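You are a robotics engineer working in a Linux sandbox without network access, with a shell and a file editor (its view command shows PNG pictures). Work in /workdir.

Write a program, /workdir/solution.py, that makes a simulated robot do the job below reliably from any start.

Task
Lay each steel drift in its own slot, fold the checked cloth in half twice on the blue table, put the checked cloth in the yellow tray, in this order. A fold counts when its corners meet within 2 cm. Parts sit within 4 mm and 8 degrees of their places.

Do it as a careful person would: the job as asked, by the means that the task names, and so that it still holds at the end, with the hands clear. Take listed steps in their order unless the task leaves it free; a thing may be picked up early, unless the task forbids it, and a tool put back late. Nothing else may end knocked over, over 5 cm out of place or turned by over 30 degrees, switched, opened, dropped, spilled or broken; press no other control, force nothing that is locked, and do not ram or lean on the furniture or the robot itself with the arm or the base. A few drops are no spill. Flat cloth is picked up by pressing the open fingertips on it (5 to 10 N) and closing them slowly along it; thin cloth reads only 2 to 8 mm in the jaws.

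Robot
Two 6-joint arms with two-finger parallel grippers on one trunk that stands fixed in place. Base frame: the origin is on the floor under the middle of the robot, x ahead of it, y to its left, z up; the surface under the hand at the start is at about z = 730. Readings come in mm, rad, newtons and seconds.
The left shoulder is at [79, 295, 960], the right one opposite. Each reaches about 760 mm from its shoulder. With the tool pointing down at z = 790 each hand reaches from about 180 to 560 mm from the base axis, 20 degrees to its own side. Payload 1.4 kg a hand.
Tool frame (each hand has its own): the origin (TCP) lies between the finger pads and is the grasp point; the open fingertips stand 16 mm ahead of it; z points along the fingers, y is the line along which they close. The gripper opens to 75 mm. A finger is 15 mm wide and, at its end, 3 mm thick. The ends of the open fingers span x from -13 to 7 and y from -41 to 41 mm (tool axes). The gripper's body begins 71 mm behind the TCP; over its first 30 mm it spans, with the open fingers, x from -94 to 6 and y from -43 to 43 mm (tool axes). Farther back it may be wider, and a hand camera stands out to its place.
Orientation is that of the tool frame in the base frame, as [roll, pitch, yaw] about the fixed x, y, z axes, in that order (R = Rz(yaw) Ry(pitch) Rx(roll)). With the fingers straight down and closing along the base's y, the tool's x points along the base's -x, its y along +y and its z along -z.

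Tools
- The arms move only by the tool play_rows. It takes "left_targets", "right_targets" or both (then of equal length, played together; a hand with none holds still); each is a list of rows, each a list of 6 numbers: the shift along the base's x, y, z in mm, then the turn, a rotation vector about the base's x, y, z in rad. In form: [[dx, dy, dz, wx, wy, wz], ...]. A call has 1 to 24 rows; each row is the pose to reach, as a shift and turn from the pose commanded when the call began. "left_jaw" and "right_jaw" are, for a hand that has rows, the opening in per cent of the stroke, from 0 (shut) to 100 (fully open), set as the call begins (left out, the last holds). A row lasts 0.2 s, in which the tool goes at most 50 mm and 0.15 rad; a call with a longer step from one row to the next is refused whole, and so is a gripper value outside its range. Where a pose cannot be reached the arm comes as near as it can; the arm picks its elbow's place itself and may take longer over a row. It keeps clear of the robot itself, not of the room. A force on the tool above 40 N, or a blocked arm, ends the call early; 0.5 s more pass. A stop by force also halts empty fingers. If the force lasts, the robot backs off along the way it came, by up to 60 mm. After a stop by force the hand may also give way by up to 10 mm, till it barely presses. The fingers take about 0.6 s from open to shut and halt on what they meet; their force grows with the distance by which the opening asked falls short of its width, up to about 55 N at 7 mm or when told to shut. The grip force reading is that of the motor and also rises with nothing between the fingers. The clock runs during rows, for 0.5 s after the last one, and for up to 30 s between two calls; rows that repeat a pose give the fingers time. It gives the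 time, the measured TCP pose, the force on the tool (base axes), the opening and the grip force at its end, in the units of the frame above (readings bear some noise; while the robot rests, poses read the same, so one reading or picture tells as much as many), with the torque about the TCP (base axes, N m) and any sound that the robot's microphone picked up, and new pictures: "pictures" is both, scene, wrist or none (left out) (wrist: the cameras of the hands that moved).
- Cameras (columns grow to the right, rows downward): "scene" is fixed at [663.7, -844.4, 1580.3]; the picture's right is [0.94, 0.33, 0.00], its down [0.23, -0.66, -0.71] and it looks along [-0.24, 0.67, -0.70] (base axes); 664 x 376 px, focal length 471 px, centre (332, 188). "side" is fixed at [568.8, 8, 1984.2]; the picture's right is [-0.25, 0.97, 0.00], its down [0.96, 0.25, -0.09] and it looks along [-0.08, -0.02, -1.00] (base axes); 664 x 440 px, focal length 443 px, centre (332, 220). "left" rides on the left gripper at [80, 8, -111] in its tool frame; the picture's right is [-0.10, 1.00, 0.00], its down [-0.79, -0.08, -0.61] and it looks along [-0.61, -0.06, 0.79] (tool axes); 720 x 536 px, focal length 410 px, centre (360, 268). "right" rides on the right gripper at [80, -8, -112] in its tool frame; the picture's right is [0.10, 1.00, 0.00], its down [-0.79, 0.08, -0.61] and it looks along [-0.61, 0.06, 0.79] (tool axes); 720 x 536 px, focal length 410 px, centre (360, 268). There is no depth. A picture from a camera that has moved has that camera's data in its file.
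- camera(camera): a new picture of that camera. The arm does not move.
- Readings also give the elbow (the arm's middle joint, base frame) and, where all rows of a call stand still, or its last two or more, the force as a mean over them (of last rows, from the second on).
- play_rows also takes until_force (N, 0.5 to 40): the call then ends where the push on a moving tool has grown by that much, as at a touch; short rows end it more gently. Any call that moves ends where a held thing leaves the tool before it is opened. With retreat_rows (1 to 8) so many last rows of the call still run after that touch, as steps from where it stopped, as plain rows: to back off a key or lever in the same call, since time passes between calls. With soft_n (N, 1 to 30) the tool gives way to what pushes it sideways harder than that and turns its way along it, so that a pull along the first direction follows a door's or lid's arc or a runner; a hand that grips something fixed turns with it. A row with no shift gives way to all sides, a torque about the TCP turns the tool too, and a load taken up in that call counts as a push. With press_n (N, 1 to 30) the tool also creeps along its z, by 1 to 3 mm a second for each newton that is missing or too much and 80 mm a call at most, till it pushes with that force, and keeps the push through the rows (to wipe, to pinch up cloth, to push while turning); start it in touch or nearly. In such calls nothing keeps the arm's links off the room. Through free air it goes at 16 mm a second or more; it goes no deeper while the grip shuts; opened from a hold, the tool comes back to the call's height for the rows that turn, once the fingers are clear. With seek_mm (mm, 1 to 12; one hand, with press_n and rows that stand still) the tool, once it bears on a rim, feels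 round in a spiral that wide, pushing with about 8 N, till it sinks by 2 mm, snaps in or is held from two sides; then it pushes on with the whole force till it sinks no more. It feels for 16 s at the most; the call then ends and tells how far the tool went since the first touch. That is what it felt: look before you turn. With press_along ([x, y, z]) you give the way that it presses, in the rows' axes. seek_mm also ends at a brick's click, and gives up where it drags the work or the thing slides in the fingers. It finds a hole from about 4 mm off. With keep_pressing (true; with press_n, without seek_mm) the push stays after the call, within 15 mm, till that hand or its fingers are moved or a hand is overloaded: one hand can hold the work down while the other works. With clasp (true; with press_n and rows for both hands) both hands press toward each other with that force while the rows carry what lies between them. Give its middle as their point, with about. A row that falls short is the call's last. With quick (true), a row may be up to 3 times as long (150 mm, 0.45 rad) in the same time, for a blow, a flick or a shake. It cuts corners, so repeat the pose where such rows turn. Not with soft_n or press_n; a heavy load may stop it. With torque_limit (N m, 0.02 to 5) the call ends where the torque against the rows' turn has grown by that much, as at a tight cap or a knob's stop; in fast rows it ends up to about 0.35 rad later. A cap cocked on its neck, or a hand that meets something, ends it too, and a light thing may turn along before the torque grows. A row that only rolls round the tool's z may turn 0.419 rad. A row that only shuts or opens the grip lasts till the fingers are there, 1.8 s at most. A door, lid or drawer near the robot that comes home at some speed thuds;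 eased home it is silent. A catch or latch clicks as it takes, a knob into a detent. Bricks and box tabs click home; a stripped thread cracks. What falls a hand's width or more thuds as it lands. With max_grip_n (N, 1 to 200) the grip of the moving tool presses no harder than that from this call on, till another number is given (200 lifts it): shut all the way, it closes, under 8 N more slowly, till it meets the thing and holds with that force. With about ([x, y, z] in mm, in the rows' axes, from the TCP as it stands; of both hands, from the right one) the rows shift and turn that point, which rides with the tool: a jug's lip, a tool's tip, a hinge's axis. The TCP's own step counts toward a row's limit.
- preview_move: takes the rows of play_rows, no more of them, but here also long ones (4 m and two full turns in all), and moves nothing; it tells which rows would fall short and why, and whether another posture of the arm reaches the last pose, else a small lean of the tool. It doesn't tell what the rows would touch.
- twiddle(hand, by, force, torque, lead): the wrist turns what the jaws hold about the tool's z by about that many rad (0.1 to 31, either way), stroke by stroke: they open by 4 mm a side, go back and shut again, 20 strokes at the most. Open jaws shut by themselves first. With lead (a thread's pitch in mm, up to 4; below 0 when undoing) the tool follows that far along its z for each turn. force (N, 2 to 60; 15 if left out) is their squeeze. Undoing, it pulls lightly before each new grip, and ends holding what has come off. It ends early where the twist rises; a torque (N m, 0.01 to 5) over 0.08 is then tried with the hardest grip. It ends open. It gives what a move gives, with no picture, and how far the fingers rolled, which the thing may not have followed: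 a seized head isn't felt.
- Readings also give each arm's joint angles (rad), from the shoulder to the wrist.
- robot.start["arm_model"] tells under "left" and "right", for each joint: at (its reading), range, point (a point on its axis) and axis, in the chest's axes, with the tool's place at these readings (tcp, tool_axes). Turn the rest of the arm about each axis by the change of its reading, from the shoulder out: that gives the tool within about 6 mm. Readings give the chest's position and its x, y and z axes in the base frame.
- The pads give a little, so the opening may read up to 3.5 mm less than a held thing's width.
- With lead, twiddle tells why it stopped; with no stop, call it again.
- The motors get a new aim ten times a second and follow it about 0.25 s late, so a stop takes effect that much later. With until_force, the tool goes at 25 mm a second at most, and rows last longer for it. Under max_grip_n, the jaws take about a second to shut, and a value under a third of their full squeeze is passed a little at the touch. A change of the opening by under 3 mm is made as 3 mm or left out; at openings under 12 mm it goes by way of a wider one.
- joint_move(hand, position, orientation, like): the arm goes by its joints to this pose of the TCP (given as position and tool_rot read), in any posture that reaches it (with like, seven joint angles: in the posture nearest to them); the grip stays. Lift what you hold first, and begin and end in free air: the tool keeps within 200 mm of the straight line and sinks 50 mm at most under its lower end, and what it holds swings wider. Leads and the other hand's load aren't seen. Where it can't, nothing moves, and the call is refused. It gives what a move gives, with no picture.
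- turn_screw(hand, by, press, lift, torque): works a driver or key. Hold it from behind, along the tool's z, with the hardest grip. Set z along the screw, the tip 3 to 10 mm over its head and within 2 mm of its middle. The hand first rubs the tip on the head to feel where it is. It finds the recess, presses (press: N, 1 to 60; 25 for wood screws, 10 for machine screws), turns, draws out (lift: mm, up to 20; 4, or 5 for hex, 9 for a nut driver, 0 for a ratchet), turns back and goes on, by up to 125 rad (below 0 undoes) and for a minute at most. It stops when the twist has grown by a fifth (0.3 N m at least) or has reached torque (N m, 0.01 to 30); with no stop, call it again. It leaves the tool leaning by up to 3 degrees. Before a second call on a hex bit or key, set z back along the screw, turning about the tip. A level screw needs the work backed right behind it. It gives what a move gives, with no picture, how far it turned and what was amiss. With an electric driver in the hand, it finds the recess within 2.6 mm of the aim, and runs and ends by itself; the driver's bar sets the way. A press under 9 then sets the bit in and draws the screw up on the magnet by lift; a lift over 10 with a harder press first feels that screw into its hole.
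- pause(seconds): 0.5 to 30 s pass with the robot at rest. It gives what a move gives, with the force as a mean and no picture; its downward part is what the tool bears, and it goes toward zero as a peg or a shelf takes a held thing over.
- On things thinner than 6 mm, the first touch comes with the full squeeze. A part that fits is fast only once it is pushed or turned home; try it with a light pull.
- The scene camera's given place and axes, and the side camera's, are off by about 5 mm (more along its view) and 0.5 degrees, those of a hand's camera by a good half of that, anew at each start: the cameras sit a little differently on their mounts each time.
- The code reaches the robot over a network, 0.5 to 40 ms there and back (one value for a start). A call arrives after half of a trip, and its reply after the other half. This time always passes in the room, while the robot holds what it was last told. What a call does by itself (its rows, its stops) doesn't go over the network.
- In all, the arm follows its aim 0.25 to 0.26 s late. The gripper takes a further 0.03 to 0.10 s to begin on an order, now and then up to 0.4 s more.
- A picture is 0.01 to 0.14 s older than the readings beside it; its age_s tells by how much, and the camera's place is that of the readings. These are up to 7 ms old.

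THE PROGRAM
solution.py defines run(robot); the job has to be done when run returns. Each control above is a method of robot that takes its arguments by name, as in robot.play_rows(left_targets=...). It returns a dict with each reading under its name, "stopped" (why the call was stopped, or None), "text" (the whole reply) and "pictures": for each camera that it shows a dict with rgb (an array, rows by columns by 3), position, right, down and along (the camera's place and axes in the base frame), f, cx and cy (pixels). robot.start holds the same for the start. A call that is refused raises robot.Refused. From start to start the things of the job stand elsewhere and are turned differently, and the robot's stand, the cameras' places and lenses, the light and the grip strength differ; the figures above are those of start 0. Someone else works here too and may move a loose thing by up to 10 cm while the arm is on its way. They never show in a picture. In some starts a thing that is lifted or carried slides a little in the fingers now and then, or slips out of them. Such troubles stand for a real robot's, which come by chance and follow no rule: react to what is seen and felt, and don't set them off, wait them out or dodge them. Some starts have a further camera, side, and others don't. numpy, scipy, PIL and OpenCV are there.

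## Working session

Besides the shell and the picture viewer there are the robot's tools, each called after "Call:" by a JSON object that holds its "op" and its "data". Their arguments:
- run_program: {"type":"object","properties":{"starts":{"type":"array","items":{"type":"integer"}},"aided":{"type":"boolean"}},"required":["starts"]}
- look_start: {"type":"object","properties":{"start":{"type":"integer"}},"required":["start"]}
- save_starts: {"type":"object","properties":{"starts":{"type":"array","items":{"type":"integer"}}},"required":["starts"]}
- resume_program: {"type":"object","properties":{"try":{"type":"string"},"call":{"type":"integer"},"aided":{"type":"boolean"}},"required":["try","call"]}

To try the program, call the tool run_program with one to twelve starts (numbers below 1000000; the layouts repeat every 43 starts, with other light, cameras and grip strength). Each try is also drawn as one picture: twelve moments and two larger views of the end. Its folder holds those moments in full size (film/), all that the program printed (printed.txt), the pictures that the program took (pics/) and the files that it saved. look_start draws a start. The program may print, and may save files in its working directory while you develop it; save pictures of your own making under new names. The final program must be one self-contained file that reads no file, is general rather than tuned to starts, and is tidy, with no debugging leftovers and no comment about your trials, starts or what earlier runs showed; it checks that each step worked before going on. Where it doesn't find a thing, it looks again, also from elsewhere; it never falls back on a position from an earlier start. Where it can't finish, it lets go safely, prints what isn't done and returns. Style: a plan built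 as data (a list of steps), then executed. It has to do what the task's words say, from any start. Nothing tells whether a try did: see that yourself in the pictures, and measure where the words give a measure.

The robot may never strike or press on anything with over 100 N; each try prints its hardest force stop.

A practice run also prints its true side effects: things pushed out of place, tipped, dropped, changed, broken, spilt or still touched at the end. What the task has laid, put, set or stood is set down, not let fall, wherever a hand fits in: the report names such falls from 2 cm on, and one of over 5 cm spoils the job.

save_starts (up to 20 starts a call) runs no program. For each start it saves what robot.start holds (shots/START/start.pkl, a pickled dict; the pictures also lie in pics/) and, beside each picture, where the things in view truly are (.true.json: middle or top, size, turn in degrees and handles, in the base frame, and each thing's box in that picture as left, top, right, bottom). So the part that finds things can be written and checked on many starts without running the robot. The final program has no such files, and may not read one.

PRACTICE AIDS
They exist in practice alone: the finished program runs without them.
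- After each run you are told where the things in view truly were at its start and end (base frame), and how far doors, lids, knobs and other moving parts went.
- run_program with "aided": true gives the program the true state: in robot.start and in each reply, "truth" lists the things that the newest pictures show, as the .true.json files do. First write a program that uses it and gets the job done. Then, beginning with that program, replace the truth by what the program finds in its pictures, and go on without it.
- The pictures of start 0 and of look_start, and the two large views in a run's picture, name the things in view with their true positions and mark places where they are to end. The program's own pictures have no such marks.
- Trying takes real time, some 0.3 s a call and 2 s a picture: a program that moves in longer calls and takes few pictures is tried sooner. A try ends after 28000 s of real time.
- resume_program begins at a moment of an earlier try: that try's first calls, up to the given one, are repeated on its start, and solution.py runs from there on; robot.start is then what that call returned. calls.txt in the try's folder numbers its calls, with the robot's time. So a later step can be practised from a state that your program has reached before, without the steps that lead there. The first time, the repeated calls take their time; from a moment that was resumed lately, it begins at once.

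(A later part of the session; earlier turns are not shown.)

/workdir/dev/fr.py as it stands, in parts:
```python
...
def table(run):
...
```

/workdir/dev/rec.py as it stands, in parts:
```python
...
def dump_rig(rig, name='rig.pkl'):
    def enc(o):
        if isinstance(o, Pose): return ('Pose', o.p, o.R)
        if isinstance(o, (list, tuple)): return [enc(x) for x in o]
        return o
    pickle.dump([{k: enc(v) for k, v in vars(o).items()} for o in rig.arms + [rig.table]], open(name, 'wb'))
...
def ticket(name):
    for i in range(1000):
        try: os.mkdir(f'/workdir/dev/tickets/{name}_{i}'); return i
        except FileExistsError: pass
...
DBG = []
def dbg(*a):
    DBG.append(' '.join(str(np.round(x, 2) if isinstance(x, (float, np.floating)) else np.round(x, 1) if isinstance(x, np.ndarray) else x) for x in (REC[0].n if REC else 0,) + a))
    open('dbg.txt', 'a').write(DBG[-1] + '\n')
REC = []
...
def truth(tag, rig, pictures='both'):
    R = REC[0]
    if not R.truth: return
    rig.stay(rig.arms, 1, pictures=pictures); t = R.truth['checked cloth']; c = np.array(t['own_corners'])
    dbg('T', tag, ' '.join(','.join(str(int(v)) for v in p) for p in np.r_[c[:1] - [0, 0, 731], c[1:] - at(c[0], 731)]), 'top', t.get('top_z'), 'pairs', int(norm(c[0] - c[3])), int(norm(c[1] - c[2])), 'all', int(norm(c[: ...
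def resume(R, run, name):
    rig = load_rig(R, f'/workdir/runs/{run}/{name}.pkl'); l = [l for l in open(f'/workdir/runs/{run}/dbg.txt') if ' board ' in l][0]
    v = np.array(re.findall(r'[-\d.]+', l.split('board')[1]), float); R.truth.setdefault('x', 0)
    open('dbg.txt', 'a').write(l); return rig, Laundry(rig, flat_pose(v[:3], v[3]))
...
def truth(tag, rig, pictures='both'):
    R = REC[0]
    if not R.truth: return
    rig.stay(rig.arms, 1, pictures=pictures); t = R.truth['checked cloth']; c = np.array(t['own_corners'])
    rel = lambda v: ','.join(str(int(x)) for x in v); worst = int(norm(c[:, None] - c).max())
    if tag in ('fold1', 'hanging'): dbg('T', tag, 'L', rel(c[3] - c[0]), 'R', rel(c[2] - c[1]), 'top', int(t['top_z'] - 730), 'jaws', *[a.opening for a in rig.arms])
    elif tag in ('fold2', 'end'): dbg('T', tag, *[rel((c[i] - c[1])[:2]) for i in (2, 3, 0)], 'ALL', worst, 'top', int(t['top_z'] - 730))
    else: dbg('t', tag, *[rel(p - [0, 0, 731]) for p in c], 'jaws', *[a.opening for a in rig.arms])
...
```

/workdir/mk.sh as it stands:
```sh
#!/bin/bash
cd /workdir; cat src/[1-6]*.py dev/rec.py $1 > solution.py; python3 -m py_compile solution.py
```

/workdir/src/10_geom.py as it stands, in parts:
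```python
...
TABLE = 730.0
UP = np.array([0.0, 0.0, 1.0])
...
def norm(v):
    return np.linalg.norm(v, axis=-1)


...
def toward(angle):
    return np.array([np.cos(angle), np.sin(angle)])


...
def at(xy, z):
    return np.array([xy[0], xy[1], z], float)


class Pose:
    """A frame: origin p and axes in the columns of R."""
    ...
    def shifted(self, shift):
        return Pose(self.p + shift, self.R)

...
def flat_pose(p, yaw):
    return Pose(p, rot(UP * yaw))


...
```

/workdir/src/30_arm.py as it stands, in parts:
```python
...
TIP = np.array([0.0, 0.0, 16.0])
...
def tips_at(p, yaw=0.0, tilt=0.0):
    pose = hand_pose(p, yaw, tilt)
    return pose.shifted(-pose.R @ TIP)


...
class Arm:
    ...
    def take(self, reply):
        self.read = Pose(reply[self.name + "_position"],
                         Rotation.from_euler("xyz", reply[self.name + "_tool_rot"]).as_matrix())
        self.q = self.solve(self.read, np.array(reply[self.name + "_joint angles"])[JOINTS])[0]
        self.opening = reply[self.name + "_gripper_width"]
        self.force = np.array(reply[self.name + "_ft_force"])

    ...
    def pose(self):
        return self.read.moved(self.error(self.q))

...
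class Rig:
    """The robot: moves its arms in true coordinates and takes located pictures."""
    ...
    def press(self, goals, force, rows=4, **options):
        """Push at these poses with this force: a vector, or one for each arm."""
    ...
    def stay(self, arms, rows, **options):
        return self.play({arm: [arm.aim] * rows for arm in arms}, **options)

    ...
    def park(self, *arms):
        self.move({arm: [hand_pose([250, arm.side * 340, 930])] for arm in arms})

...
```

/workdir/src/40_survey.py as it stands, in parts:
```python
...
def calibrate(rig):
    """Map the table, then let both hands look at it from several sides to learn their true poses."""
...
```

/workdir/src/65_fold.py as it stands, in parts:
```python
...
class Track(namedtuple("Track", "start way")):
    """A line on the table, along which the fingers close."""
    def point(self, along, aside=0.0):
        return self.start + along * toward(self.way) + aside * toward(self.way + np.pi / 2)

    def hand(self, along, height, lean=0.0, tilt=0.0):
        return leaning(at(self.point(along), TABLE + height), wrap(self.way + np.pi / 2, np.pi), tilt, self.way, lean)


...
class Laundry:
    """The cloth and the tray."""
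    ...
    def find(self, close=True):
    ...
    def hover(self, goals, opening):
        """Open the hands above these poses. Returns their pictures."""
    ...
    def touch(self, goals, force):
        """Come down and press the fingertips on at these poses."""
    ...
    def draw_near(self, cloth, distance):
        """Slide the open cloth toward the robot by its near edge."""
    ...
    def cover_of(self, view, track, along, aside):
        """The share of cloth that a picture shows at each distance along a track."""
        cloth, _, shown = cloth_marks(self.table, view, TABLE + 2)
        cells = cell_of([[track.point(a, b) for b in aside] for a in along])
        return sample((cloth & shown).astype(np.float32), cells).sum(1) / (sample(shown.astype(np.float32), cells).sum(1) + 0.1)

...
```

View /workdir/dev/m1.png

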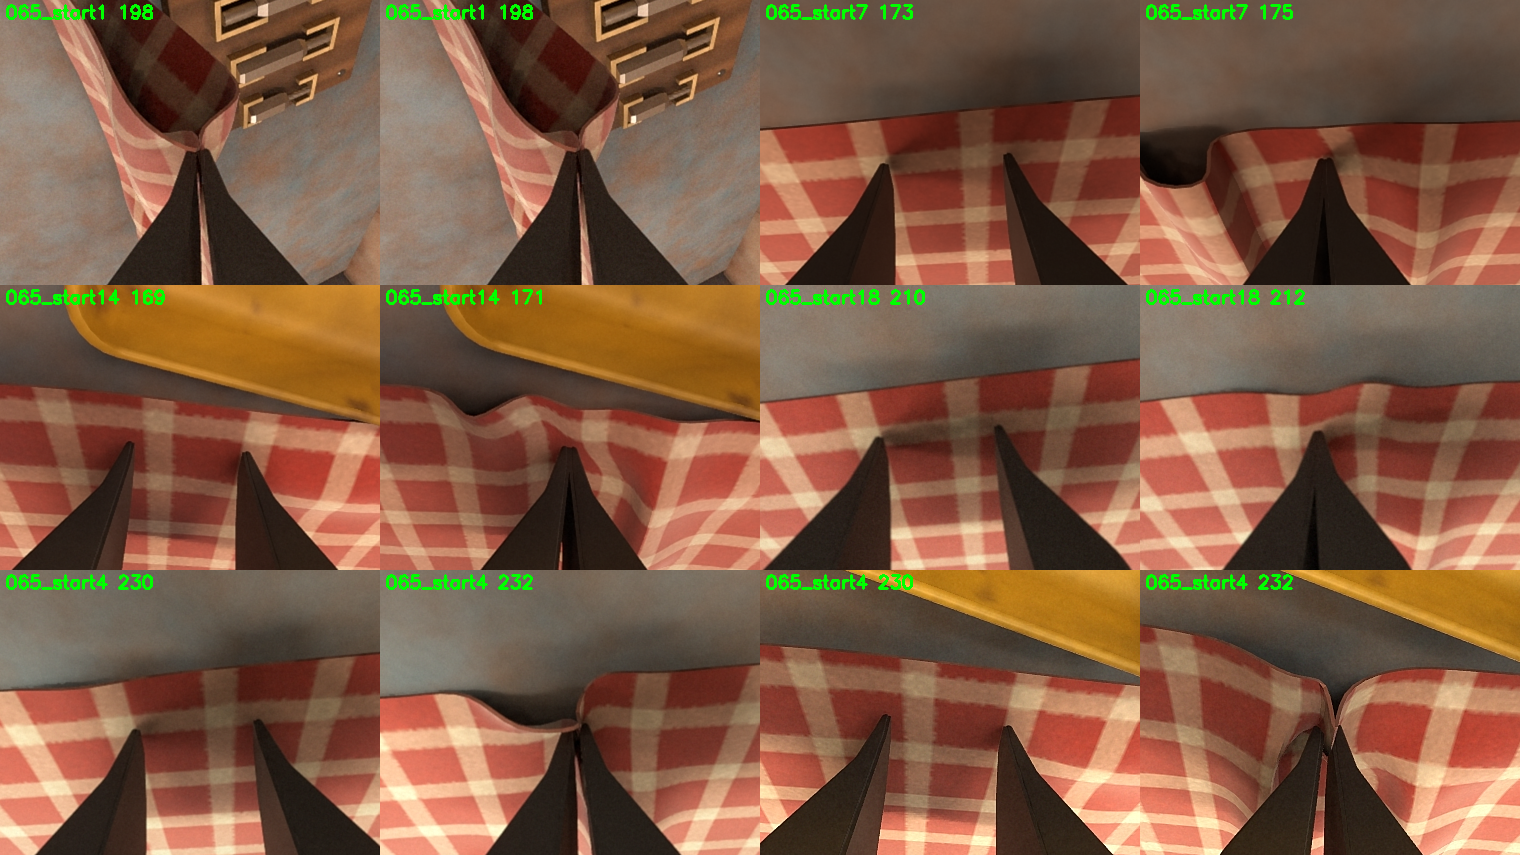

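```bash
cd /workdir; cp src/65_fold.py dev/old_fold_v3.py; cat > dev/e26.py <<'E'
def sides(centre, yaw, along, height, half, lean=0.0, tilt=0.0):
    return {arm: Track(Track(centre, yaw).point(along, arm.side * half), yaw - arm.side * np.pi / 2).hand(0, height, lean, tilt) for arm in RIG[0].arms}
RIG = []
def go(R):
    rig = Rig(R); RIG.append(rig); calibrate(rig); C = Laundry(rig, flat_pose([600, 300, 746], 0)); dbg('board', np.array([600., 300, 746]), 0.0)
    k = ticket('q'); W, F, soft, lean = [(50, 10, 1, 0.02), (50, 7, 0, 0.02), (36, 7, 0, 0.02)][k % 3]; far = 1 if k % 2 else -1
    dbg('T', 'W', W, 'F', F, 'soft', soft, 'far', far)
    cloth = C.find(False)
    if cloth.centre[0] > 492: C.draw_near(cloth, cloth.centre[0] - max(rig.table.near_corner[0] + 172, 455) + 5)
    cloth = C.find(); dump_rig(rig, 'rig2.pkl'); c, yaw = cloth.centre, cloth.yaw
    views = C.hover(sides(c, yaw, 0, 1, 158 - W / 2 + 8), W); goals = {}
    for arm, view in zip(rig.arms, views):
        track = Track(Track(c, yaw).point(0, arm.side * 158), yaw - arm.side * np.pi / 2)
        shift = 24.5 - C.cover_of(view, track, np.arange(-24, 25), range(-12, 13, 3)).sum(); dbg('shift', shift)
        goals[arm] = track.hand(shift + W / 2 - 8, 1 + W / 2 * lean, lean)
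    C.touch(goals, F); truth('pressed', rig)
    if soft:
        rig.stay(rig.arms, 12, jaw=0, max_grip_n=7, pictures='wrist'); dbg('T stall', *[a.opening for a in rig.arms])
        rig.press({a: Pose(at(a.pose.p, goals[a].p[2]), goals[a].R) for a in rig.arms}, -UP); rig.stay(rig.arms, 3); rig.stay(rig.arms, 3, jaw=0, max_grip_n=60)
    else: rig.stay(rig.arms, 8, jaw=0, max_grip_n=60)
    truth('pinched', rig)
    tips = [a.pose(TIP)[:2] for a in rig.arms]; half = norm(tips[0] - tips[1]) / 2 + 1; c = np.mean(tips, 0)
    dbg('T pinched', *[a.opening for a in rig.arms], half, *[(t - cloth.centre) @ toward(yaw) for t in tips])
    goal = np.array([385., c[1]])
    C.go([sides(c, yaw, 0, 30, half, 0.1), sides(c, yaw, 0, 70, half, 0.3)], pace=12); truth('raised', rig)
    C.go([sides(c, yaw, 0, 180, half, 0.5), sides(goal, 0, -far * 95, 180, half, 0.5), sides(goal, 0, -far * 85, 160, half, 0.5)], pace=15, hold=3)
    truth('hanging', rig)
    C.go([sides(goal, 0, far * a, h, half, 0.5) for a, h in ((0, 120), (55, 50), (78, 14))], pace=145, quick=True)
    C.go([sides(goal, 0, far * 78, 10, half, 0.5)]); truth('landed', rig)
    rig.stay(rig.arms, 4, jaw=30)
    C.go([sides(goal, 0, far * 78, h, half + o, 0.5) for o, h in ((20, 22), (35, 50), (35, 110))], pace=15)
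    rig.park(*rig.arms); truth('fold1', rig); dump_rig(rig, 'rig3.pkl')
    print(*[l for l in DBG if ' T ' in l], sep='\n')
E
./mk.sh dev/e26.py
```

```text
(no output)
```

Call:
{"op": "run_program", "data": {"starts": [0,7,18,24,28,42], "aided": true}}

```text
start 0: the program ran to its end; ended at 114 s after 64 calls; force stops 0; side effects: none; picture: runs/066_start0/film.png
truly, at the start (base frame, mm): long drift middle [384.0, 187.0, 738.0], turned 103.0 degrees; medium drift middle [362.0, 377.0, 738.0], turned -97.0 degrees; short drift middle [303.0, 168.0, 738.0], turned 123.0 degrees; stubby drift middle [432.0, 330.0, 738.0], turned -136.0 degrees; tiny drift middle [458.0, 145.0, 738.0], turned -45.0 degrees; checked cloth middle [493.0, -95.0, 731.0], its own corners [[316.0, 38.0, 731.0], [361.0, -270.0, 731.0], [673.0, -228.0, 731.0], [628.0, 84.0, 731.0]], 100% lying open; blue table top [545.0, -15.0, 730.0], turned -90.0 degrees; yellow tray top [422.0, -390.0, 734.0], turned -96.0 degrees; yellow tray middle [422.0, -390.0, 745.0], turned -96.0 degrees
truly, at the end (base frame, mm): long drift middle [384.0, 187.0, 738.0], turned 103.0 degrees; medium drift middle [362.0, 377.0, 738.0], turned -97.0 degrees; short drift middle [303.0, 168.0, 738.0], turned 123.0 degrees; stubby drift middle [432.0, 330.0, 738.0], turned -136.0 degrees; tiny drift middle [458.0, 145.0, 738.0], turned -45.0 degrees; checked cloth middle [348.0, -100.0, 733.0], its own corners [[383.0, 56.0, 731.0], [372.0, -262.0, 731.0], [460.0, -252.0, 731.0], [427.0, 62.0, 731.0]], 63% lying open; blue table top [545.0, -15.0, 730.0], turned -90.0 degrees; yellow tray top [422.0, -393.0, 734.0], turned -95.0 degrees; yellow tray middle [422.0, -393.0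, 745.0], turned -95.0 degrees
22 T W 50 F 7 soft 0 far -1
53 T pinched 2.5 2.2 124.55 -0.79 -5.21
57 T hanging L 130,22,25 R 52,8,-15 top 176 jaws 2.5 2.2
64 T fold1 L 44,6,0 R 88,10,0 top 28 jaws 30.4 30.1

start 7: the program ran to its end; ended at 93 s after 54 calls; force stops 0; side effects: none; picture: runs/066_start7/film.png
truly, at the start (base frame, mm): long drift middle [369.0, 307.0, 738.0], turned -93.0 degrees; medium drift middle [327.0, 388.0, 738.0], turned 93.0 degrees; short drift middle [294.0, 167.0, 738.0], turned -71.0 degrees; stubby drift middle [411.0, 354.0, 738.0], turned 89.0 degrees; tiny drift middle [372.0, 166.0, 738.0], turned 68.0 degrees; checked cloth middle [448.0, -38.0, 731.0], its own corners [[283.0, 110.0, 731.0], [303.0, -205.0, 731.0], [616.0, -186.0, 731.0], [598.0, 129.0, 731.0]], 100% lying open; blue table top [545.0, 35.0, 730.0], turned -90.0 degrees; yellow tray top [461.0, -355.0, 734.0], turned -92.0 degrees; yellow tray middle [461.0, -355.0, 745.0], turned -92.0 degrees
truly, at the end (base frame, mm): long drift middle [369.0, 307.0, 738.0], turned -93.0 degrees; medium drift middle [327.0, 388.0, 738.0], turned 93.0 degrees; short drift middle [285.0, 190.0, 738.0], turned -60.0 degrees; stubby drift middle [411.0, 354.0, 738.0], turned 89.0 degrees; tiny drift middle [372.0, 166.0, 738.0], turned 68.0 degrees; checked cloth middle [430.0, 50.0, 739.0], its own corners [[385.0, 90.0, 733.0], [326.0, -46.0, 731.0], [609.0, -18.0, 731.0], [386.0, 176.0, 742.0]], 49% lying open; blue table top [545.0, 35.0, 730.0], turned -90.0 degrees; yellow tray top [461.0, -355.0, 734.0], turned -92.0 degrees; yellow tray middle [461.0, -355.0, 745.0], turned -92.0 degrees
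22 T W 36 F 7 soft 0 far -1
43 T pinched 1.0 0.0 145.07 -4.63 -3.53
47 T hanging L 0,57,64 R 295,-9,0 top 165 jaws 0.7 0.0
54 T fold1 L 1,86,9 R 283,28,0 top 48 jaws 29.7 30.1

start 18: the program ran to its end; ended at 95 s after 56 calls; force stops 0; side effects: none; picture: runs/066_start18/film.png
truly, at the start (base frame, mm): long drift middle [311.0, 294.0, 738.0], turned -90.0 degrees; medium drift middle [255.0, 202.0, 738.0], turned -70.0 degrees; short drift middle [381.0, 116.0, 738.0], turned -168.0 degrees; stubby drift middle [380.0, 366.0, 738.0], turned -115.0 degrees; tiny drift middle [371.0, 185.0, 738.0], turned -135.0 degrees; checked cloth middle [435.0, -85.0, 731.0], its own corners [[262.0, 53.0, 731.0], [300.0, -260.0, 731.0], [612.0, -223.0, 731.0], [574.0, 91.0, 731.0]], 100% lying open; blue table top [495.0, -15.0, 730.0], turned -90.0 degrees; yellow tray top [510.0, -387.0, 734.0], turned -85.0 degrees
truly, at the end (base frame, mm): long drift middle [311.0, 294.0, 738.0], turned -90.0 degrees; medium drift middle [255.0, 202.0, 738.0], turned -70.0 degrees; short drift middle [381.0, 116.0, 738.0], turned -168.0 degrees; stubby drift middle [380.0, 366.0, 738.0], turned -115.0 degrees; tiny drift middle [371.0, 185.0, 738.0], turned -135.0 degrees; checked cloth middle [432.0, -81.0, 733.0], its own corners [[318.0, 76.0, 731.0], [320.0, -242.0, 731.0], [425.0, -242.0, 731.0], [436.0, 76.0, 731.0]], 65% lying open; blue table top [495.0, -15.0, 730.0], turned -90.0 degrees; yellow tray top [510.0, -387.0, 734.0], turned -85.0 degrees; yellow tray middle [510.0, -387.0, 745.0], turned -85.0 degrees
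22 T W 50 F 7 soft 0 far 1
44 T pinched 1.9 2.2 126.85 -1.78 -2.58
49 T hanging L 49,-1,11 R 58,-2,3 top 176 jaws 1.9 2.2
56 T fold1 L 118,0,0 R 105,0,0 top 24 jaws 30.0 30.3

start 24: the program crashed; ended at 85 s after 48 calls; force stops 0; side effects: wiper is still touched; picture: runs/066_start24/film.png
truly, at the start (base frame, mm): long drift middle [278.0, 188.0, 738.0], turned -89.0 degrees; medium drift middle [344.0, 140.0, 738.0], turned -89.0 degrees; short drift middle [475.0, 372.0, 738.0], turned 73.0 degrees; stubby drift middle [354.0, 256.0, 738.0], turned 4.0 degrees; tiny drift middle [359.0, 345.0, 738.0], turned 65.0 degrees; checked cloth middle [466.0, -84.0, 731.0], its own corners [[287.0, 47.0, 731.0], [339.0, -265.0, 731.0], [648.0, -214.0, 731.0], [598.0, 97.0, 731.0]], 100% lying open; blue table top [545.0, -15.0, 730.0], turned -90.0 degrees; yellow tray top [429.0, -382.0, 734.0], turned -88.0 degrees
truly, at the end (base frame, mm): long drift middle [278.0, 188.0, 738.0], turned -89.0 degrees; medium drift middle [344.0, 140.0, 738.0], turned -89.0 degrees; short drift middle [475.0, 372.0, 738.0], turned 73.0 degrees; stubby drift middle [354.0, 256.0, 738.0], turned 4.0 degrees; tiny drift middle [359.0, 345.0, 738.0], turned 65.0 degrees; checked cloth middle [466.0, -83.0, 761.0], its own corners [[322.0, 60.0, 731.0], [382.0, -252.0, 731.0], [612.0, -224.0, 731.0], [561.0, 91.0, 732.0]], 75% lying open; blue table top [545.0, -15.0, 730.0], turned -90.0 degrees; yellow tray top [429.0, -382.0, 734.0], turned -88.0 degrees; yellow tray middle [429.0, -382.0, 745.0], turned -88.0 degrees
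Traceback (most recent call last):
  File "solution.py", line 1617, in run
    try: go(R)
         ~~^^^
  File "solution.py", line 1686, in go
    C.go([sides(c, yaw, 0, 180, half, 0.5), sides(goal, 0, -far * 95, 180, half, 0.5), sides(goal, 0, -far * 85, 160, half, 0.5)], pace=15, hold=3)
    ~~~~^^^^^^^^^^^^^^^^^^^^^^^^^^^^^^^^^^^^^^^^^^^^^^^^^^^^^^^^^^^^^^^^^^^^^^^^^^^^^^^^^^^^^^^^^^^^^^^^^^^^^^^^^^^^^^^^^^^^^^^^^^^^^^^^^^^^^^^^^^^
  File "solution.py", line 1409, in go
    return self.rig.move({arm: [stop[arm] for stop in stops] for arm in stops[0]}, **options)
           ~~~~~~~~~~~~~^^^^^^^^^^^^^^^^^^^^^^^^^^^^^^^^^^^^^^^^^^^^^^^^^^^^^^^^^^^^^^^^^^^^^
  File "solution.py", line 574, in move
    raise Trouble(f"a pose is out of the {arm.name} arm's reach")
<run_path>.Trouble: a pose is out of the right arm's reach

start 28: the program ran to its end; ended at 96 s after 55 calls; force stops 0; side effects: none; picture: runs/066_start28/film.png
truly, at the start (base frame, mm): long drift middle [372.0, 280.0, 738.0], turned -92.0 degrees; medium drift middle [300.0, 247.0, 738.0], turned 84.0 degrees; short drift middle [368.0, 124.0, 738.0], turned -106.0 degrees; stubby drift middle [507.0, 406.0, 738.0], turned -40.0 degrees; tiny drift middle [451.0, 133.0, 738.0], turned -75.0 degrees; checked cloth middle [473.0, -68.0, 731.0], its own corners [[305.0, 78.0, 731.0], [329.0, -237.0, 731.0], [642.0, -214.0, 731.0], [619.0, 101.0, 731.0]], 100% lying open; blue table top [545.0, -15.0, 730.0], turned -90.0 degrees; yellow tray top [530.0, -381.0, 734.0], turned -86.0 degrees
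truly, at the end (base frame, mm): long drift middle [372.0, 280.0, 738.0], turned -92.0 degrees; medium drift middle [300.0, 247.0, 738.0], turned 84.0 degrees; short drift middle [368.0, 124.0, 738.0], turned -106.0 degrees; stubby drift middle [507.0, 406.0, 738.0], turned -40.0 degrees; tiny drift middle [451.0, 133.0, 738.0], turned -75.0 degrees; checked cloth middle [349.0, -70.0, 734.0], its own corners [[393.0, 81.0, 732.0], [379.0, -237.0, 731.0], [454.0, -220.0, 731.0], [428.0, 96.0, 732.0]], 57% lying open; blue table top [545.0, -15.0, 730.0], turned -90.0 degrees; yellow tray top [530.0, -381.0, 734.0], turned -86.0 degrees; yellow tray middle [530.0, -381.0, 745.0], turned -86.0 degrees
20 T W 50 F 10 soft 1 far -1
40 T stall 15.4 2.9
44 T pinched 8.0 2.2 124.03 -0.77 -3.67
48 T hanging L 97,4,46 R 48,3,2 top 172 jaws 7.7 2.2
55 T fold1 L 35,15,0 R 75,17,0 top 25 jaws 29.8 30.4

start 42: the program ran to its end; ended at 97 s after 57 calls; force stops 0; side effects: none; picture: runs/066_start42/film.png
truly, at the start (base frame, mm): long drift middle [368.0, 264.0, 738.0], turned -91.0 degrees; medium drift middle [303.0, 327.0, 738.0], turned -79.0 degrees; short drift middle [444.0, 231.0, 738.0], turned 48.0 degrees; stubby drift middle [446.0, 320.0, 738.0], turned -24.0 degrees; tiny drift middle [433.0, 458.0, 738.0], turned -129.0 degrees; checked cloth middle [465.0, -46.0, 731.0], its own corners [[291.0, 92.0, 731.0], [331.0, -222.0, 731.0], [642.0, -183.0, 731.0], [604.0, 130.0, 731.0]], 100% lying open; blue table top [545.0, 35.0, 730.0], turned -90.0 degrees; yellow tray top [509.0, -340.0, 734.0], turned -95.0 degrees; yellow tray middle [509.0, -340.0, 745.0], turned -95.0 degrees
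truly, at the end (base frame, mm): long drift middle [368.0, 264.0, 738.0], turned -91.0 degrees; medium drift middle [303.0, 327.0, 738.0], turned -79.0 degrees; short drift middle [444.0, 231.0, 738.0], turned 48.0 degrees; stubby drift middle [446.0, 320.0, 738.0], turned -24.0 degrees; tiny drift middle [433.0, 458.0, 738.0], turned -129.0 degrees; checked cloth middle [383.0, -153.0, 743.0], its own corners [[252.0, -73.0, 731.0], [334.0, -197.0, 763.0], [369.0, -161.0, 732.0], [491.0, -169.0, 731.0]], 35% lying open; blue table top [545.0, 35.0, 730.0], turned -90.0 degrees; yellow tray top [509.0, -348.0, 734.0], turned -93.0 degrees; yellow tray middle [509.0, -348.0, 745.0], turned -93.0 degrees
22 T W 36 F 7 soft 0 far 1
45 T pinched 0.0 2.1 141.79 -1.42 -0.63
50 T hanging L 225,-122,0 R 99,75,-47 top 169 jaws 0.0 2.1
57 T fold1 L 239,-96,0 R 35,36,-31 top 58 jaws 30.1 30.1
```

```bash
cd /workdir; cat > dev/e27.py <<'E'
def cs(rig):
    rig.stay(rig.arms, 1, pictures='scene'); return np.array(REC[0].truth['checked cloth']['own_corners'])
def go(R):
    rig, C = resume(R, '066_start18', 'rig3')
    for a in rig.arms: a.take(R.start); a.aim = a.read
    c = cs(rig); yc = c[:, 1].mean()
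    for where, d, F in ((480, 40, 2), (480, 40, 4), (500, 50, 2), (500, 30, 7), (None, -20, 2), (None, -20, 4), (None, -15, 7)):
        x = where or c[:2, 0].mean() + 25
        def poses(t, h=0): return {a: tips_at([x + d * t, yc + a.side * 120, TABLE + 2 + h], 0, 0.35) for a in rig.arms}
        C.go([poses(0, 60)], jaw=24); C.touch(poses(0), F + 2); f = [a.force[2] for a in rig.arms]
        p0 = np.array([a.pose(TIP) for a in rig.arms])
        C.go([poses(t) for t in (0.33, 0.66, 1)], pace=6, force=-F * UP + [np.sign(d) * F * 0.6, 0, 0], hold=1)
        p1 = np.array([a.pose(TIP) for a in rig.arms]); f2 = [a.force.copy() for a in rig.arms]
        rig.press({a: a.pose for a in rig.arms}, 0 * UP, rows=2)
        C.go([{a: a.pose.shifted(UP * h) for a in rig.arms} for h in (15, 70)], pace=15)
        n = cs(rig); print(where, d, F, 'Fz', np.round(f, 1), f2[0], 'hands', (p1 - p0)[:, 0].round(), 'top', (n - c)[:2, :2].ravel(), 'bottom', (n - c)[[3, 2], :2].ravel(), 'gap', n[3, 0] - n[0, 0], n[2, 0] - n[1, 0], R.truth['checked cloth']['top_z'] - 730); c = n
E
./mk.sh dev/e27.py; tail -1 runs/066_start18/calls.txt
```

```text
56 95.4 s play_rows
```

Call:
{"op": "resume_program", "data": {"try": "066_start18", "call": 56, "aided": true}}

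```text
start 18: the program ran to its end; ended at 183 s after 64 calls; force stops 0; side effects: none; picture: runs/067_start18/film.png
truly, at the start (base frame, mm): long drift middle [311.0, 294.0, 738.0], turned -90.0 degrees; medium drift middle [255.0, 202.0, 738.0], turned -70.0 degrees; short drift middle [381.0, 116.0, 738.0], turned -168.0 degrees; stubby drift middle [380.0, 366.0, 738.0], turned -115.0 degrees; tiny drift middle [371.0, 185.0, 738.0], turned -135.0 degrees; checked cloth middle [435.0, -85.0, 731.0], its own corners [[262.0, 53.0, 731.0], [300.0, -260.0, 731.0], [612.0, -223.0, 731.0], [574.0, 91.0, 731.0]], 100% lying open; blue table top [495.0, -15.0, 730.0], turned -90.0 degrees; yellow tray top [510.0, -387.0, 734.0], turned -85.0 degrees
truly, at the end (base frame, mm): long drift middle [311.0, 294.0, 738.0], turned -90.0 degrees; medium drift middle [255.0, 202.0, 738.0], turned -70.0 degrees; short drift middle [381.0, 116.0, 738.0], turned -168.0 degrees; stubby drift middle [380.0, 366.0, 738.0], turned -115.0 degrees; tiny drift middle [371.0, 185.0, 738.0], turned -135.0 degrees; checked cloth middle [592.0, -84.0, 733.0], its own corners [[463.0, 64.0, 731.0], [487.0, -251.0, 731.0], [603.0, -245.0, 731.0], [583.0, 72.0, 731.0]], 67% lying open; blue table top [495.0, -15.0, 730.0], turned -90.0 degrees; yellow tray top [510.0, -387.0, 734.0], turned -85.0 degrees; yellow tray middle [510.0, -387.0, 745.0], turned -85.0 degrees
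480 40 2 Fz [4.9 7.2] [-1.6  0.4  4.6] hands [46. 42.] top [43.  1. 39.  1.] bottom [46. -2. 41.  1.] gap 121.0 107.0 22.0
480 40 4 Fz [10.3 11.3] [-2.3  0.9  5.3] hands [45. 50.] top [41. -4. 50. -3.] bottom [41.  0. 50. -1.] gap 121.0 107.0 23.0
500 50 2 Fz [7.6 6.4] [-3.   0.6  2. ] hands [52. 55.] top [49. -1. 50. -1.] bottom [40. -1. 48. -1.] gap 112.0 105.0 22.0
500 30 7 Fz [10.5 10.4] [-2.2 -0.3  7.9] hands [35. 51.] top [28. -4. 47. -2.] bottom [21. -1. 40. -2.] gap 105.0 98.0 24.0
None -20 2 Fz [6.1 3.7] [ 2.1 -0.8  3.8] hands [-12. -11.] top [-11.  -2. -11.  -2.] bottom [0. 0. 0. 0.] gap 116.0 109.0 23.0
None -20 4 Fz [8.4 8.1] [1.  1.2 5.9] hands [-8. -9.] top [-5. -2. -8. -1.] bottom [-1.  0. -1.  0.] gap 120.0 116.0 26.0
None -15 7 Fz [10.6 10.9] [1.5 1.1 9.7] hands [-3. -2.] top [ 0.  0.  0. -1.] bottom [0. 0. 0. 0.] gap 120.0 116.0 26.0
```

```bash
cd /workdir; for d in runs/02[6-9]* runs/03* runs/04[0-9]*; do echo "== ${d#runs/} $(grep -m1 -E '^X = ' $d/solution.py | cut -c1-110) | $(grep -v STOP $d/printed.txt | head -3 | tr '\n' ';' | tr -s ' ' | cut -c1-190)"; done
```

```text
== 026_start14 X = dict(W2=75, F2=7, G2=60, slow=0, bias=0, half2=64) | 13 old 132 (0.2, 0.15) 15 hang s [101 77 106 124] z [26 49 39 36] laid [16 9 53 56] d [40 12] [44 0];18 flat 132 (0.2, 0.15) 15 hang s [ 98 91 107 124] z [26 47 39 35] laid [17 8 53 57] d [4
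== 027_start14 X = dict(W2=75, F2=7, G2=60, slow=0, bias=0, half2=64) | 13 flat 132 132 (0.2, 0.15) 15 hang s [ 95 98 127 119] z [28 18 28 36] laid [30 51 55 55] d [25 2] [ 4 -3] 0.5; REACH 17; REACH 18;
== 028_start14 X = dict(W2=75, F2=7, G2=60, slow=0, bias=0, half2=64) | 15 old 130 22 hang s [ 97 99 109 128] z [30 29 39 37] laid [57 55 57 60] d [ 3 -6] [ 2 -4] 0.5;20 swing 130 12 hang s [12 10 38 26] z [28 21 29 36] laid [58 55 57 60] d [ 2 -5] [ 2 -4] 0.5;2
== 029_start14 X = dict(W2=75, F2=7, G2=60, slow=0, bias=0, half2=64) | 4 old 132 131 hang s [ 82 90 104 122] z [29 32 38 33] laid [19 17 58 61] d [42 -1] [41 -5] 0.5;9 old 132 132 hang s [ 80 81 103 122] z [30 34 37 32] laid [18 15 57 61] d [43 0] [42 -6] 0.5;1
== 030_start14 X = dict(W2=75, F2=7, G2=60, slow=0, bias=0, half2=64) | 3 (105, 168) s [ 83 89 104 123] z [29 31 38 33];6 (100, 145) s [ 96 87 99 124] z [ 4 2 8 10];9 (90, 135) s [111 81 104 124] z [0 0 0 4];
== 031_start14 X = dict(W2=75, F2=7, G2=60, slow=0, bias=0, half2=64) | 4 q0 5 1.7 hang s [ 78 86 95 120] z [21 13 19 24] laid [60 54 55 62] d [ 2 -3] [ 1 -3] 0.5;9 old 20 4.6 hang s [103 108 111 126] z [28 32 37 32] laid [60 55 57 62] d [ 2 -2] [ 2 -3] 0.5; REA
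== 032_start14 X = dict(W2=75, F2=7, G2=60, slow=0, bias=0, half2=64) | A 75,78 -> 59: 4,1 | 79,76 -> 61: 6,25 | 83,72 -> 59: 8,57;B 75,74 -> 59: 4,0 | 82,77 -> 59: 4,31 | 88,71 -> 58: 5,58;C 74,72 -> 57: 2,32 | 82,73 -> 57: 3,36 | 86,71 -> 55: 3,56;
== 033_start14 X = dict(W2=75, F2=7, G2=60, slow=0, bias=0, half2=64) |  REACH 14; REACH 15;11 T hanging 338,135,24 617,-17,29 627,-8,37 356,157,25 top 915.0 pairs 28 15 all 322 jaws 2.7 2.4;
== 034_start0 X = dict(W2=75, F2=7, G2=60, slow=0, bias=0, half2=64) | 22 T hanging 366,154,26 626,-22,33 638,-16,44 375,160,26 top 913.0 pairs 10 17 all 321 jaws 2.8 2.2;27 cloth [450.8 -26.7] 1.04 [144.1 313. ] 1.02;28 T fold1 347,115,0 614,-57,0 617,-67,2 35
== 035_start1 X = dict(W2=75, F2=7, G2=60, slow=0, bias=0, half2=64) |  REACH 22; REACH 24; REACH 25;
== 036_start12 X = dict(W2=75, F2=7, G2=60, slow=0, bias=0, half2=64) | 19 T hanging 381,142,23 661,-7,23 671,2,31 403,172,26 top 911.0 pairs 37 15 all 322 jaws 2.1 2.4;24 cloth [460.1 -27.6] 1.04 [160.7 317.6] 1.01;25 T fold1 372,120,0 646,-42,0 649,-41,2 375,1
== 037_start20 X = dict(W2=75, F2=7, G2=60, slow=0, bias=0, half2=64) | 13 T hanging 625,9,30 355,-146,35 344,-152,47 621,1,32 top 917.0 pairs 9 17 all 324 jaws 2.9 2.2;18 cloth [437.6 45.8] 0.38 [278.8 157.4] 0.99;19 T fold1 598,52,0 313,-90,0 309,-97,1 594,47,
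== 038_start37 X = dict(W2=75, F2=7, G2=60, slow=0, bias=0, half2=64) | 13 T hanging 338,143,26 615,-12,30 624,-2,37 356,169,27 top 916.0 pairs 31 15 all 320 jaws 2.8 2.5;18 cloth [427.1 -29.8] 1.01 [159.5 316.2] 1.01;19 T fold1 331,122,0 604,-44,0 604,-47,2 335
== 039_start0 X = dict(W1=55, W2=75, F2=7, G2=60, bias=0, lean=0.7, inner=38, W=50, land=0) | ('M', {});25 T fold1 511,90,0 -48,-310,0 10,-310,0 -2,7,2 top 757.0 pairs 7 58 all 320 jaws 20.1 20.1;32 T pinched 495,64,0 -47,-253,0 8,-263,0 -2,4,2 top 777.0 pairs 4 55 all 267 jaws 20.1 
== 040_start1 X = dict(W1=55, W2=75, F2=7, G2=60, bias=0, lean=0.7, inner=38, W=50, land=0) | ('M', {'bias': 22});27 T fold1 503,157,0 2,-318,0 4,-321,2 1,-2,2 top 735.0 pairs 3 4 all 321 jaws 20.4 20.4;36 T pinched 504,138,0 12,-262,0 13,-263,2 7,-28,2 top 778.0 pairs 28 2 all 263 j
== 041_start14 X = dict(W1=55, W2=75, F2=7, G2=60, bias=0, lean=0.7, inner=38, W=50, land=0) | ('C', {'bias': 30});Traceback (most recent call last):; File "<frozen runpy>", line 203, in _run_module_as_main;
== 042_start0 X = dict(W1=55, half=132, W2=75, F2=7, G2=60, bias=0, lean=0.7, inner=38, W=50, land=0) | ('C', {'W1': 38, 'half': 140, 'bias': 30});28 T fold1 513,89,0 -48,-308,0 -7,-320,0 -5,-3,2 top 759.0 pairs 6 42 all 320 jaws 19.8 20.5;37 T pinched 508,71,10 -31,-263,0 12,-273,0 -19,2,41 t
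== 043_start1 X = dict(W1=55, half=132, W2=75, F2=7, G2=60, bias=0, lean=0.7, inner=38, W=50, land=0) | ('C', {'W1': 38, 'half': 120, 'bias': 5});Traceback (most recent call last):; File "<frozen runpy>", line 203, in _run_module_as_main;
== 044_start14 X = dict(W1=55, half=132, W2=75, F2=7, G2=60, bias=0, lean=0.7, inner=38, W=50, land=0) | ('C', {'W1': 38, 'half': 132, 'bias': 62});18 T fold1 511,158,0 6,-316,0 8,-319,2 3,0,2 top 745.0 pairs 3 4 all 319 jaws 20.1 20.1;25 T pinched 521,145,0 8,-282,0 10,-284,2 2,2,5 top 752.0 p
== 045_start0 X = dict(W1=55, pull=12, short=38, half=132, W2=75, F2=7, G2=60, bias=0, lean=0.7, inner=38, W=50, land=0) | ('C', {'bias': 0});27 T fold1 465,94,0 69,-308,0 79,-304,2 -1,4,2 top 759.0 pairs 4 10 all 319 jaws 20.1 20.1;34 T pinched 439,105,0 91,-299,0 101,-294,2 0,4,1 top 755.0 pairs 4 11 all 316 j
== 046_start1 X = dict(W1=55, pull=12, short=38, half=132, W2=75, F2=7, G2=60, bias=0, lean=0.7, inner=38, W=50, land=0) | ('C', {'W1': 38, 'bias': 20});29 T fold1 452,161,0 96,-302,0 99,-302,2 0,1,2 top 736.0 pairs 2 3 all 318 jaws 20.4 20.4;38 T pinched 447,159,0 100,-285,0 102,-285,2 -7,6,12 top 757.0 pairs 1
== 047_start14 X = dict(W1=55, pull=12, short=38, half=132, W2=75, F2=7, G2=60, bias=0, lean=0.7, inner=38, W=50, land=0) | ('C', {'W1': 70, 'bias': 10, 'inner': 28, 'W': 42, 'short': 28});17 T fold1 441,152,0 93,-303,0 103,-318,1 28,-10,0 top 754.0 pairs 29 18 all 334 jaws 20.1 19.5;26 T pinched 433,172,0 106,-3
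== 048_start0 X = dict(W1=38, pull=12, short=38, half=132, W2=75, F2=7, G2=60, bias=20, lean=0.7, inner=38, W=50, land=0) | 4 L left 0.96 [-0.9 1.1 0.3] [-0.1 -0.1 -0.2];6 L right 0.97 [ 0.2 -0.8 -0.6] [-0.1 -0.1 0.1];16 L left 0.97 [ 1. 0.9 -0.5] [-0.2 0.1 -0.2];
== 049_start12 X = dict(W1=38, pull=12, short=38, half=132, W2=75, F2=7, G2=60, bias=20, lean=0.7, inner=38, W=50, land=0) | 4 L left 0.92 [-0.4 0.2 0.1] [ 0.1 -0.1 -0.1];6 L right 0.95 [ 0. -0.7 -0.4] [ 0. -0. 0.2];16 L left 0.96 [ 1.8 2.1 -0.7] [-0.2 0.2 -0.2];
```

```bash
mkdir -p /workdir/dev/sim; cd /workdir/dev/sim; cat > model.py <<'E'
"""A rough stand-in for cloth and two soft hands, for trying motions quickly (mm outside, m inside)."""
import mujoco, numpy as np, cv2
from scipy.spatial.transform import Rotation as Ro
np.set_printoptions(suppress=True, precision=1, linewidth=200)
P0 = dict(dt=0.002, mu_t=0.35, mu_c=0.5, mu_f=1.2, young=2e4, thick=0.002, mass=0.025, radius=0.001, damp=0.0, it=30, visc=0.0, dens=1.2, sref=0.006, eref=0.004, cone='elliptic', imp=5)
def xml(P):
    def finger(n, s):
        v = [(x, s * y, z) for x, y, z in ((-5.5, 0, 16), (6, 0, 16), (-5.5, 2.4, 16), (6, 2.4, 16), (-30, 0, -12), (6.5, 0, -12), (-22, 7, -12), (6.5, 7, -12), (-49, 0, -40), (7, 0, -53), (7, 23, -53), (-40, 15, -45))]
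        return f'<mesh name="{n}" vertex="{" ".join(str(c / 1000) for p in v for c in p)}"/>'
    def hand(n, y):
        f = ''.join(f'<body name="{n}{k}" gravcomp="1"><joint name="{n}{k}" type="slide" axis="0 {s} 0" range="0 .0375" armature="0.5" damping="40"/><inertial pos="0 0 0" mass=".05" diaginertia="1e-5 1e-5 1e-5"/>'
                    f'<geom type="mesh" mesh="f{k}" friction="{P["mu_f"]}" priority="2" solref="{P["sref"]} 1" solimp=".95 .99 .001" contype="2" conaffinity="1"/></body>' for k, s in (('a', 1), ('b', -1)))
        j = ''.join(f'<joint type="slide" axis="{a}" stiffness="{k}" damping="{1.6 * (k * 2) ** .5}" frictionloss="0.8"/>' for a, k in (('1 0 0', 350), ('0 1 0', 250), ('0 0 1', 400)))
        return f'<body name="{n}" gravcomp="1">{j}<joint type="ball" stiffness="15" damping="0.8"/><inertial pos="0 0 0" mass="2" diaginertia=".01 .01 .01"/>{f}</body>'
    return f'''<mujoco><option timestep="{P['dt']}" integrator="implicitfast" solver="CG" iterations="{P['it']}" tolerance="1e-7" cone="{P['cone']}" impratio="{P['imp']}" jacobian="sparse"/><size memory="100M"/>
<asset>{finger('fa', 1)}{finger('fb', -1)}</asset><worldbody><geom type="plane" size="1 1 1" friction="{P['mu_t']}" priority="1" solref="{P['sref']} 1" solimp=".95 .99 .001"/>{hand('L', .2)}{hand('R', -.2)}
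<flexcomp name="c" type="grid" count="17 17 1" spacing=".02 .02 .02" pos="0 0 {P['radius']}" radius="{P['radius']}" mass="{P['mass']}" dim="2"><edge equality="true" solref="{P['eref']} 1" damping="{P['damp']}"/>
<elasticity young="{P['young']}" poisson="0" thickness="{P['thick']}" elastic2d="bend" damping="0.001"/><contact selfcollide="auto" internal="false" friction="{P['mu_c']}" condim="3" solref="{P['sref']} 1" solimp=".95 .99 .001"/></flexcomp></worldbody>
<equality><joint joint1="La" joint2="Lb" solref=".004 1"/><joint joint1="Ra" joint2="Rb" solref=".004 1"/></equality></mujoco>'''
class Sim:
    def __init__(s, seed=0, wave=1.0, **P):
        s.P = P = {**P0, **P}; s.m = m = mujoco.MjModel.from_xml_string(xml(P)); s.d = mujoco.MjData(m); s.rng = np.random.default_rng(seed)
        s.q = [0, 9]; s.v = [0, 8]; s.jaw = [75., 75.]; s.want = [75., 75.]; s.grip = [55., 55.]; s.frames = []
        s.aim = [np.r_[0, 200 * k, 300, 0, 0, 1, 0.] for k in (1, -1)]
        for i in (0, 1): s.set(i, s.aim[i]); s.d.qpos[s.q[i]:s.q[i] + 7] = m.qpos_spring[s.q[i]:s.q[i] + 7]; s.d.qpos[s.q[i] + 7:s.q[i] + 9] = .0375
        s.d.qpos[18:] += (s.rng.random((289, 3)) * [0, 0, wave / 1000]).ravel(); s.run(0.2)
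    def set(s, i, a): s.m.qpos_spring[s.q[i]:s.q[i] + 7] = np.r_[a[:3] / 1000, a[3:] / np.linalg.norm(a[3:])]
    def run(s, T, goals=None):
        n = max(1, round(T / s.P['dt'] / 5)); a0 = [a.copy() for a in s.aim]
        for i, g in (goals or {}).items(): s.aim[i] = np.r_[g[:3], g[3:] * np.sign(g[3:] @ a0[i][3:] + 1e-9)]
        for k in range(1, n + 1):
            for i in (0, 1):
                s.set(i, a0[i] + (s.aim[i] - a0[i]) * k / n); step = 5 * s.P['dt'] * s.speed
                s.jaw[i] += np.clip(s.want[i] - s.jaw[i], -step, step)
                s.d.qfrc_applied[s.v[i] + 6:s.v[i] + 8] = np.clip((s.jaw[i] - s.opening(i)) * 2.5 - (s.jaw[i] <= 0) * 55, -s.grip[i], 40)
            mujoco.mj_step(s.m, s.d, 5)
    speed = 75.
    def opening(s, i): return 1000 * s.d.qpos[s.q[i] + 7:s.q[i] + 9].sum()
    def tip(s, i): b = s.d.body('LR'[i]); return b.xpos * 1000 + b.xmat.reshape(3, 3)[:, 2] * 16
    @property
    def V(s): return s.d.flexvert_xpos.reshape(17, 17, 3) * 1000
    def shot(s, label='', i=0, zoom=2.0, axis=0):
        """Side view (x-z or y-z) round a hand, above a plan view."""
        im = np.full((330, 380, 3), 255, np.uint8); V = s.V; c = s.tip(i) if zoom > 1.2 else V.mean((0, 1))
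        def uv(p): return (np.stack([190 + (p[..., axis] - c[axis]) * zoom, 170 - (p[..., 2] - max(c[2] * (zoom > 1.2) - 25, 0)) * zoom], -1) * 8).astype(np.int32)
        def xy(p): return (np.stack([190 + (p[..., 0] - V[..., 0].mean()) * .42, 255 - (p[..., 1] - V[..., 1].mean()) * .42], -1) * 8).astype(np.int32)
        cv2.line(im, (0, int(uv(np.zeros(3))[1] / 8)), (380, int(uv(np.zeros(3))[1] / 8)), (200, 200, 200))
        for g in range(1, 5):
            k = s.m.geom_dataid[g]; p = s.m.mesh_vert[s.m.mesh_vertadr[k]:][:s.m.mesh_vertnum[k]] @ s.d.geom_xmat[g].reshape(3, 3).T * 1000 + s.d.geom_xpos[g] * 1000
            if (g - 1) // 2 == i: cv2.polylines(im, [cv2.convexHull(uv(p))], True, (90, 90, 90), 1, cv2.LINE_AA, 3)
        lines = V.transpose(1, 0, 2) if axis == 0 else V
        near = np.argsort([np.linalg.norm(l - s.tip(i), axis=1).min() for l in lines])[0]
        for k, col in ((0, (255, 150, 0)), (16, (0, 160, 0)), (8, (200, 200, 200)), (near, (0, 0, 255))): cv2.polylines(im, [uv(lines[k])], False, col, 1, cv2.LINE_AA, 3)
        im[180:] = 255
        for l in list(V[::2]) + list(V.transpose(1, 0, 2)[::2]): cv2.polylines(im, [xy(l)], False, (120, 120, 220), 1, cv2.LINE_AA, 3)
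        cv2.putText(im, label, (4, 14), 0, 0.45, (0, 0, 0)); s.frames.append(im)
def sheet(frames, n=4, name='/workdir/dev/m1.png'):
    frames = list(frames) + [frames[0] * 0] * (-len(frames) % n); cv2.imwrite(name, np.vstack([np.hstack(frames[i:i + n]) for i in range(0, len(frames), n)]))
def hand(p, yaw, tilt=0., way=0., lean=0., force=(0, 0, 0)):
    R = Ro.from_rotvec(np.array([np.sin(way), -np.cos(way), 0]) * lean) * Ro.from_rotvec([0, 0, yaw]) * Ro.from_rotvec([0, -tilt, 0]) * Ro.from_rotvec([0, np.pi, 0])
    f = np.array(force, float)
    return np.r_[np.array(p, float) - R.apply([0, 0, 16]) + (f + 0.8 * np.sign(f)) / [.35, .25, .4], np.roll(R.as_quat(), 1)]
E
cat > t1.py <<'E'
from model import *
import time, sys
s = Sim(**eval(sys.argv[1])); t = time.time()
def pair(x, h, lean=0, half=132, F=0): return {i: hand([x, k * half, 1 + h], -k * np.pi / 2, 0.3, 0, lean, (0, 0, -F)) for i, k in enumerate((1, -1))}
s.want = [40, 40]; s.run(0.6, pair(0, 12)); s.run(.4); s.run(.5, pair(0, 0, F=8)); s.run(.3); s.shot('pressed'); s.want = [0, 0]; s.run(1.0); s.shot('pinched'); print('jaws', s.opening(0), s.opening(1), s.tip(0))
s.run(1, pair(0, 70, .1, 135)); s.run(1.5, pair(0, 185, .35, 138)); s.run(1, pair(95, 185, .45, 138)); s.run(.4, pair(85, 163, .45, 138)); s.run(.8); s.shot('hang', zoom=0.8); V = s.V; print(V[16, 16] - V[0, 16], V[16, 0] - V[0, 0], s.opening(0))
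for a in ((0, 120, .45), (-55, 50, .5), (-78, 14, .6)): s.run(.2, pair(*a, 138))
s.run(.7); s.shot('landed', zoom=1.); s.want = [20, 20]; s.run(.8); s.run(.5, pair(-98, 32, .6)); s.run(.8, pair(-98, 110, .2)); s.shot('left', zoom=1.); V = s.V; print(V[16, 16] - V[0, 16], V[16, 0] - V[0, 0], V[..., 2].max(), 'sim', s.d.time, 'real', time.time() - t)
sheet(s.frames)
E
python3 t1.py "{}"
```

```text
jaws -3.6180887345637878 -3.623384539647426 [ -0.1 134.4   1.8]
[319.2  -0.8  -0.1] [319.4  -0.    0.2] -3.3908391842482715
[318.9  -0.5  -0. ] [319.3   0.5   0.6] 1.0828593580985661 sim 11.100000000000376 real 13.256157875061035
```

```bash
cd /workdir/dev/sim; sed -i 's/solimp=".95 .99 .001"/solimp="{P["si"]}"/g; s/solver="CG"/solver="{P["solver"]}"/; s/armature="0.5" damping="40"/armature="0.5" damping="40" solreflimit=".004 1" solimplimit=".99 .999 .001"/; s/cone=.elliptic., imp=5/cone="pyramidal", imp=1, si=".99 .9999 .0005", solver="Newton"/' model.py; python3 --version; for p in "{}" "dict(solver='CG',it=100)"; do timeout 250 python3 t1.py "$p"; done
```

```text
Python 3.13.15
jaws -0.03259100038885167 -0.03259114893348463 [ -0.  134.4   1.8]
[319.3   0.4   0. ] [319.1   1.7   3. ] -0.03259102259230212
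[319.2   1.   -0.1] [319.6   1.9   0.5] 1.3709236191849414 sim 11.100000000000376 real 56.86046028137207
jaws 7.945618055637529 -8.268874916435964 [ 5.6 -0.4 37.6]
[  203.   1161.6 -1751.9] [260.1   3.   -0. ] 124.09071587639848
[340.4   8.    2.9] [323.2   1.4   0. ] 6528.471742121652 sim 0.006 real 184.36629509925842WARNING: Nan, Inf or huge value in QACC at DOF 183. The simulation is unstable. Time = 0.2340.
```

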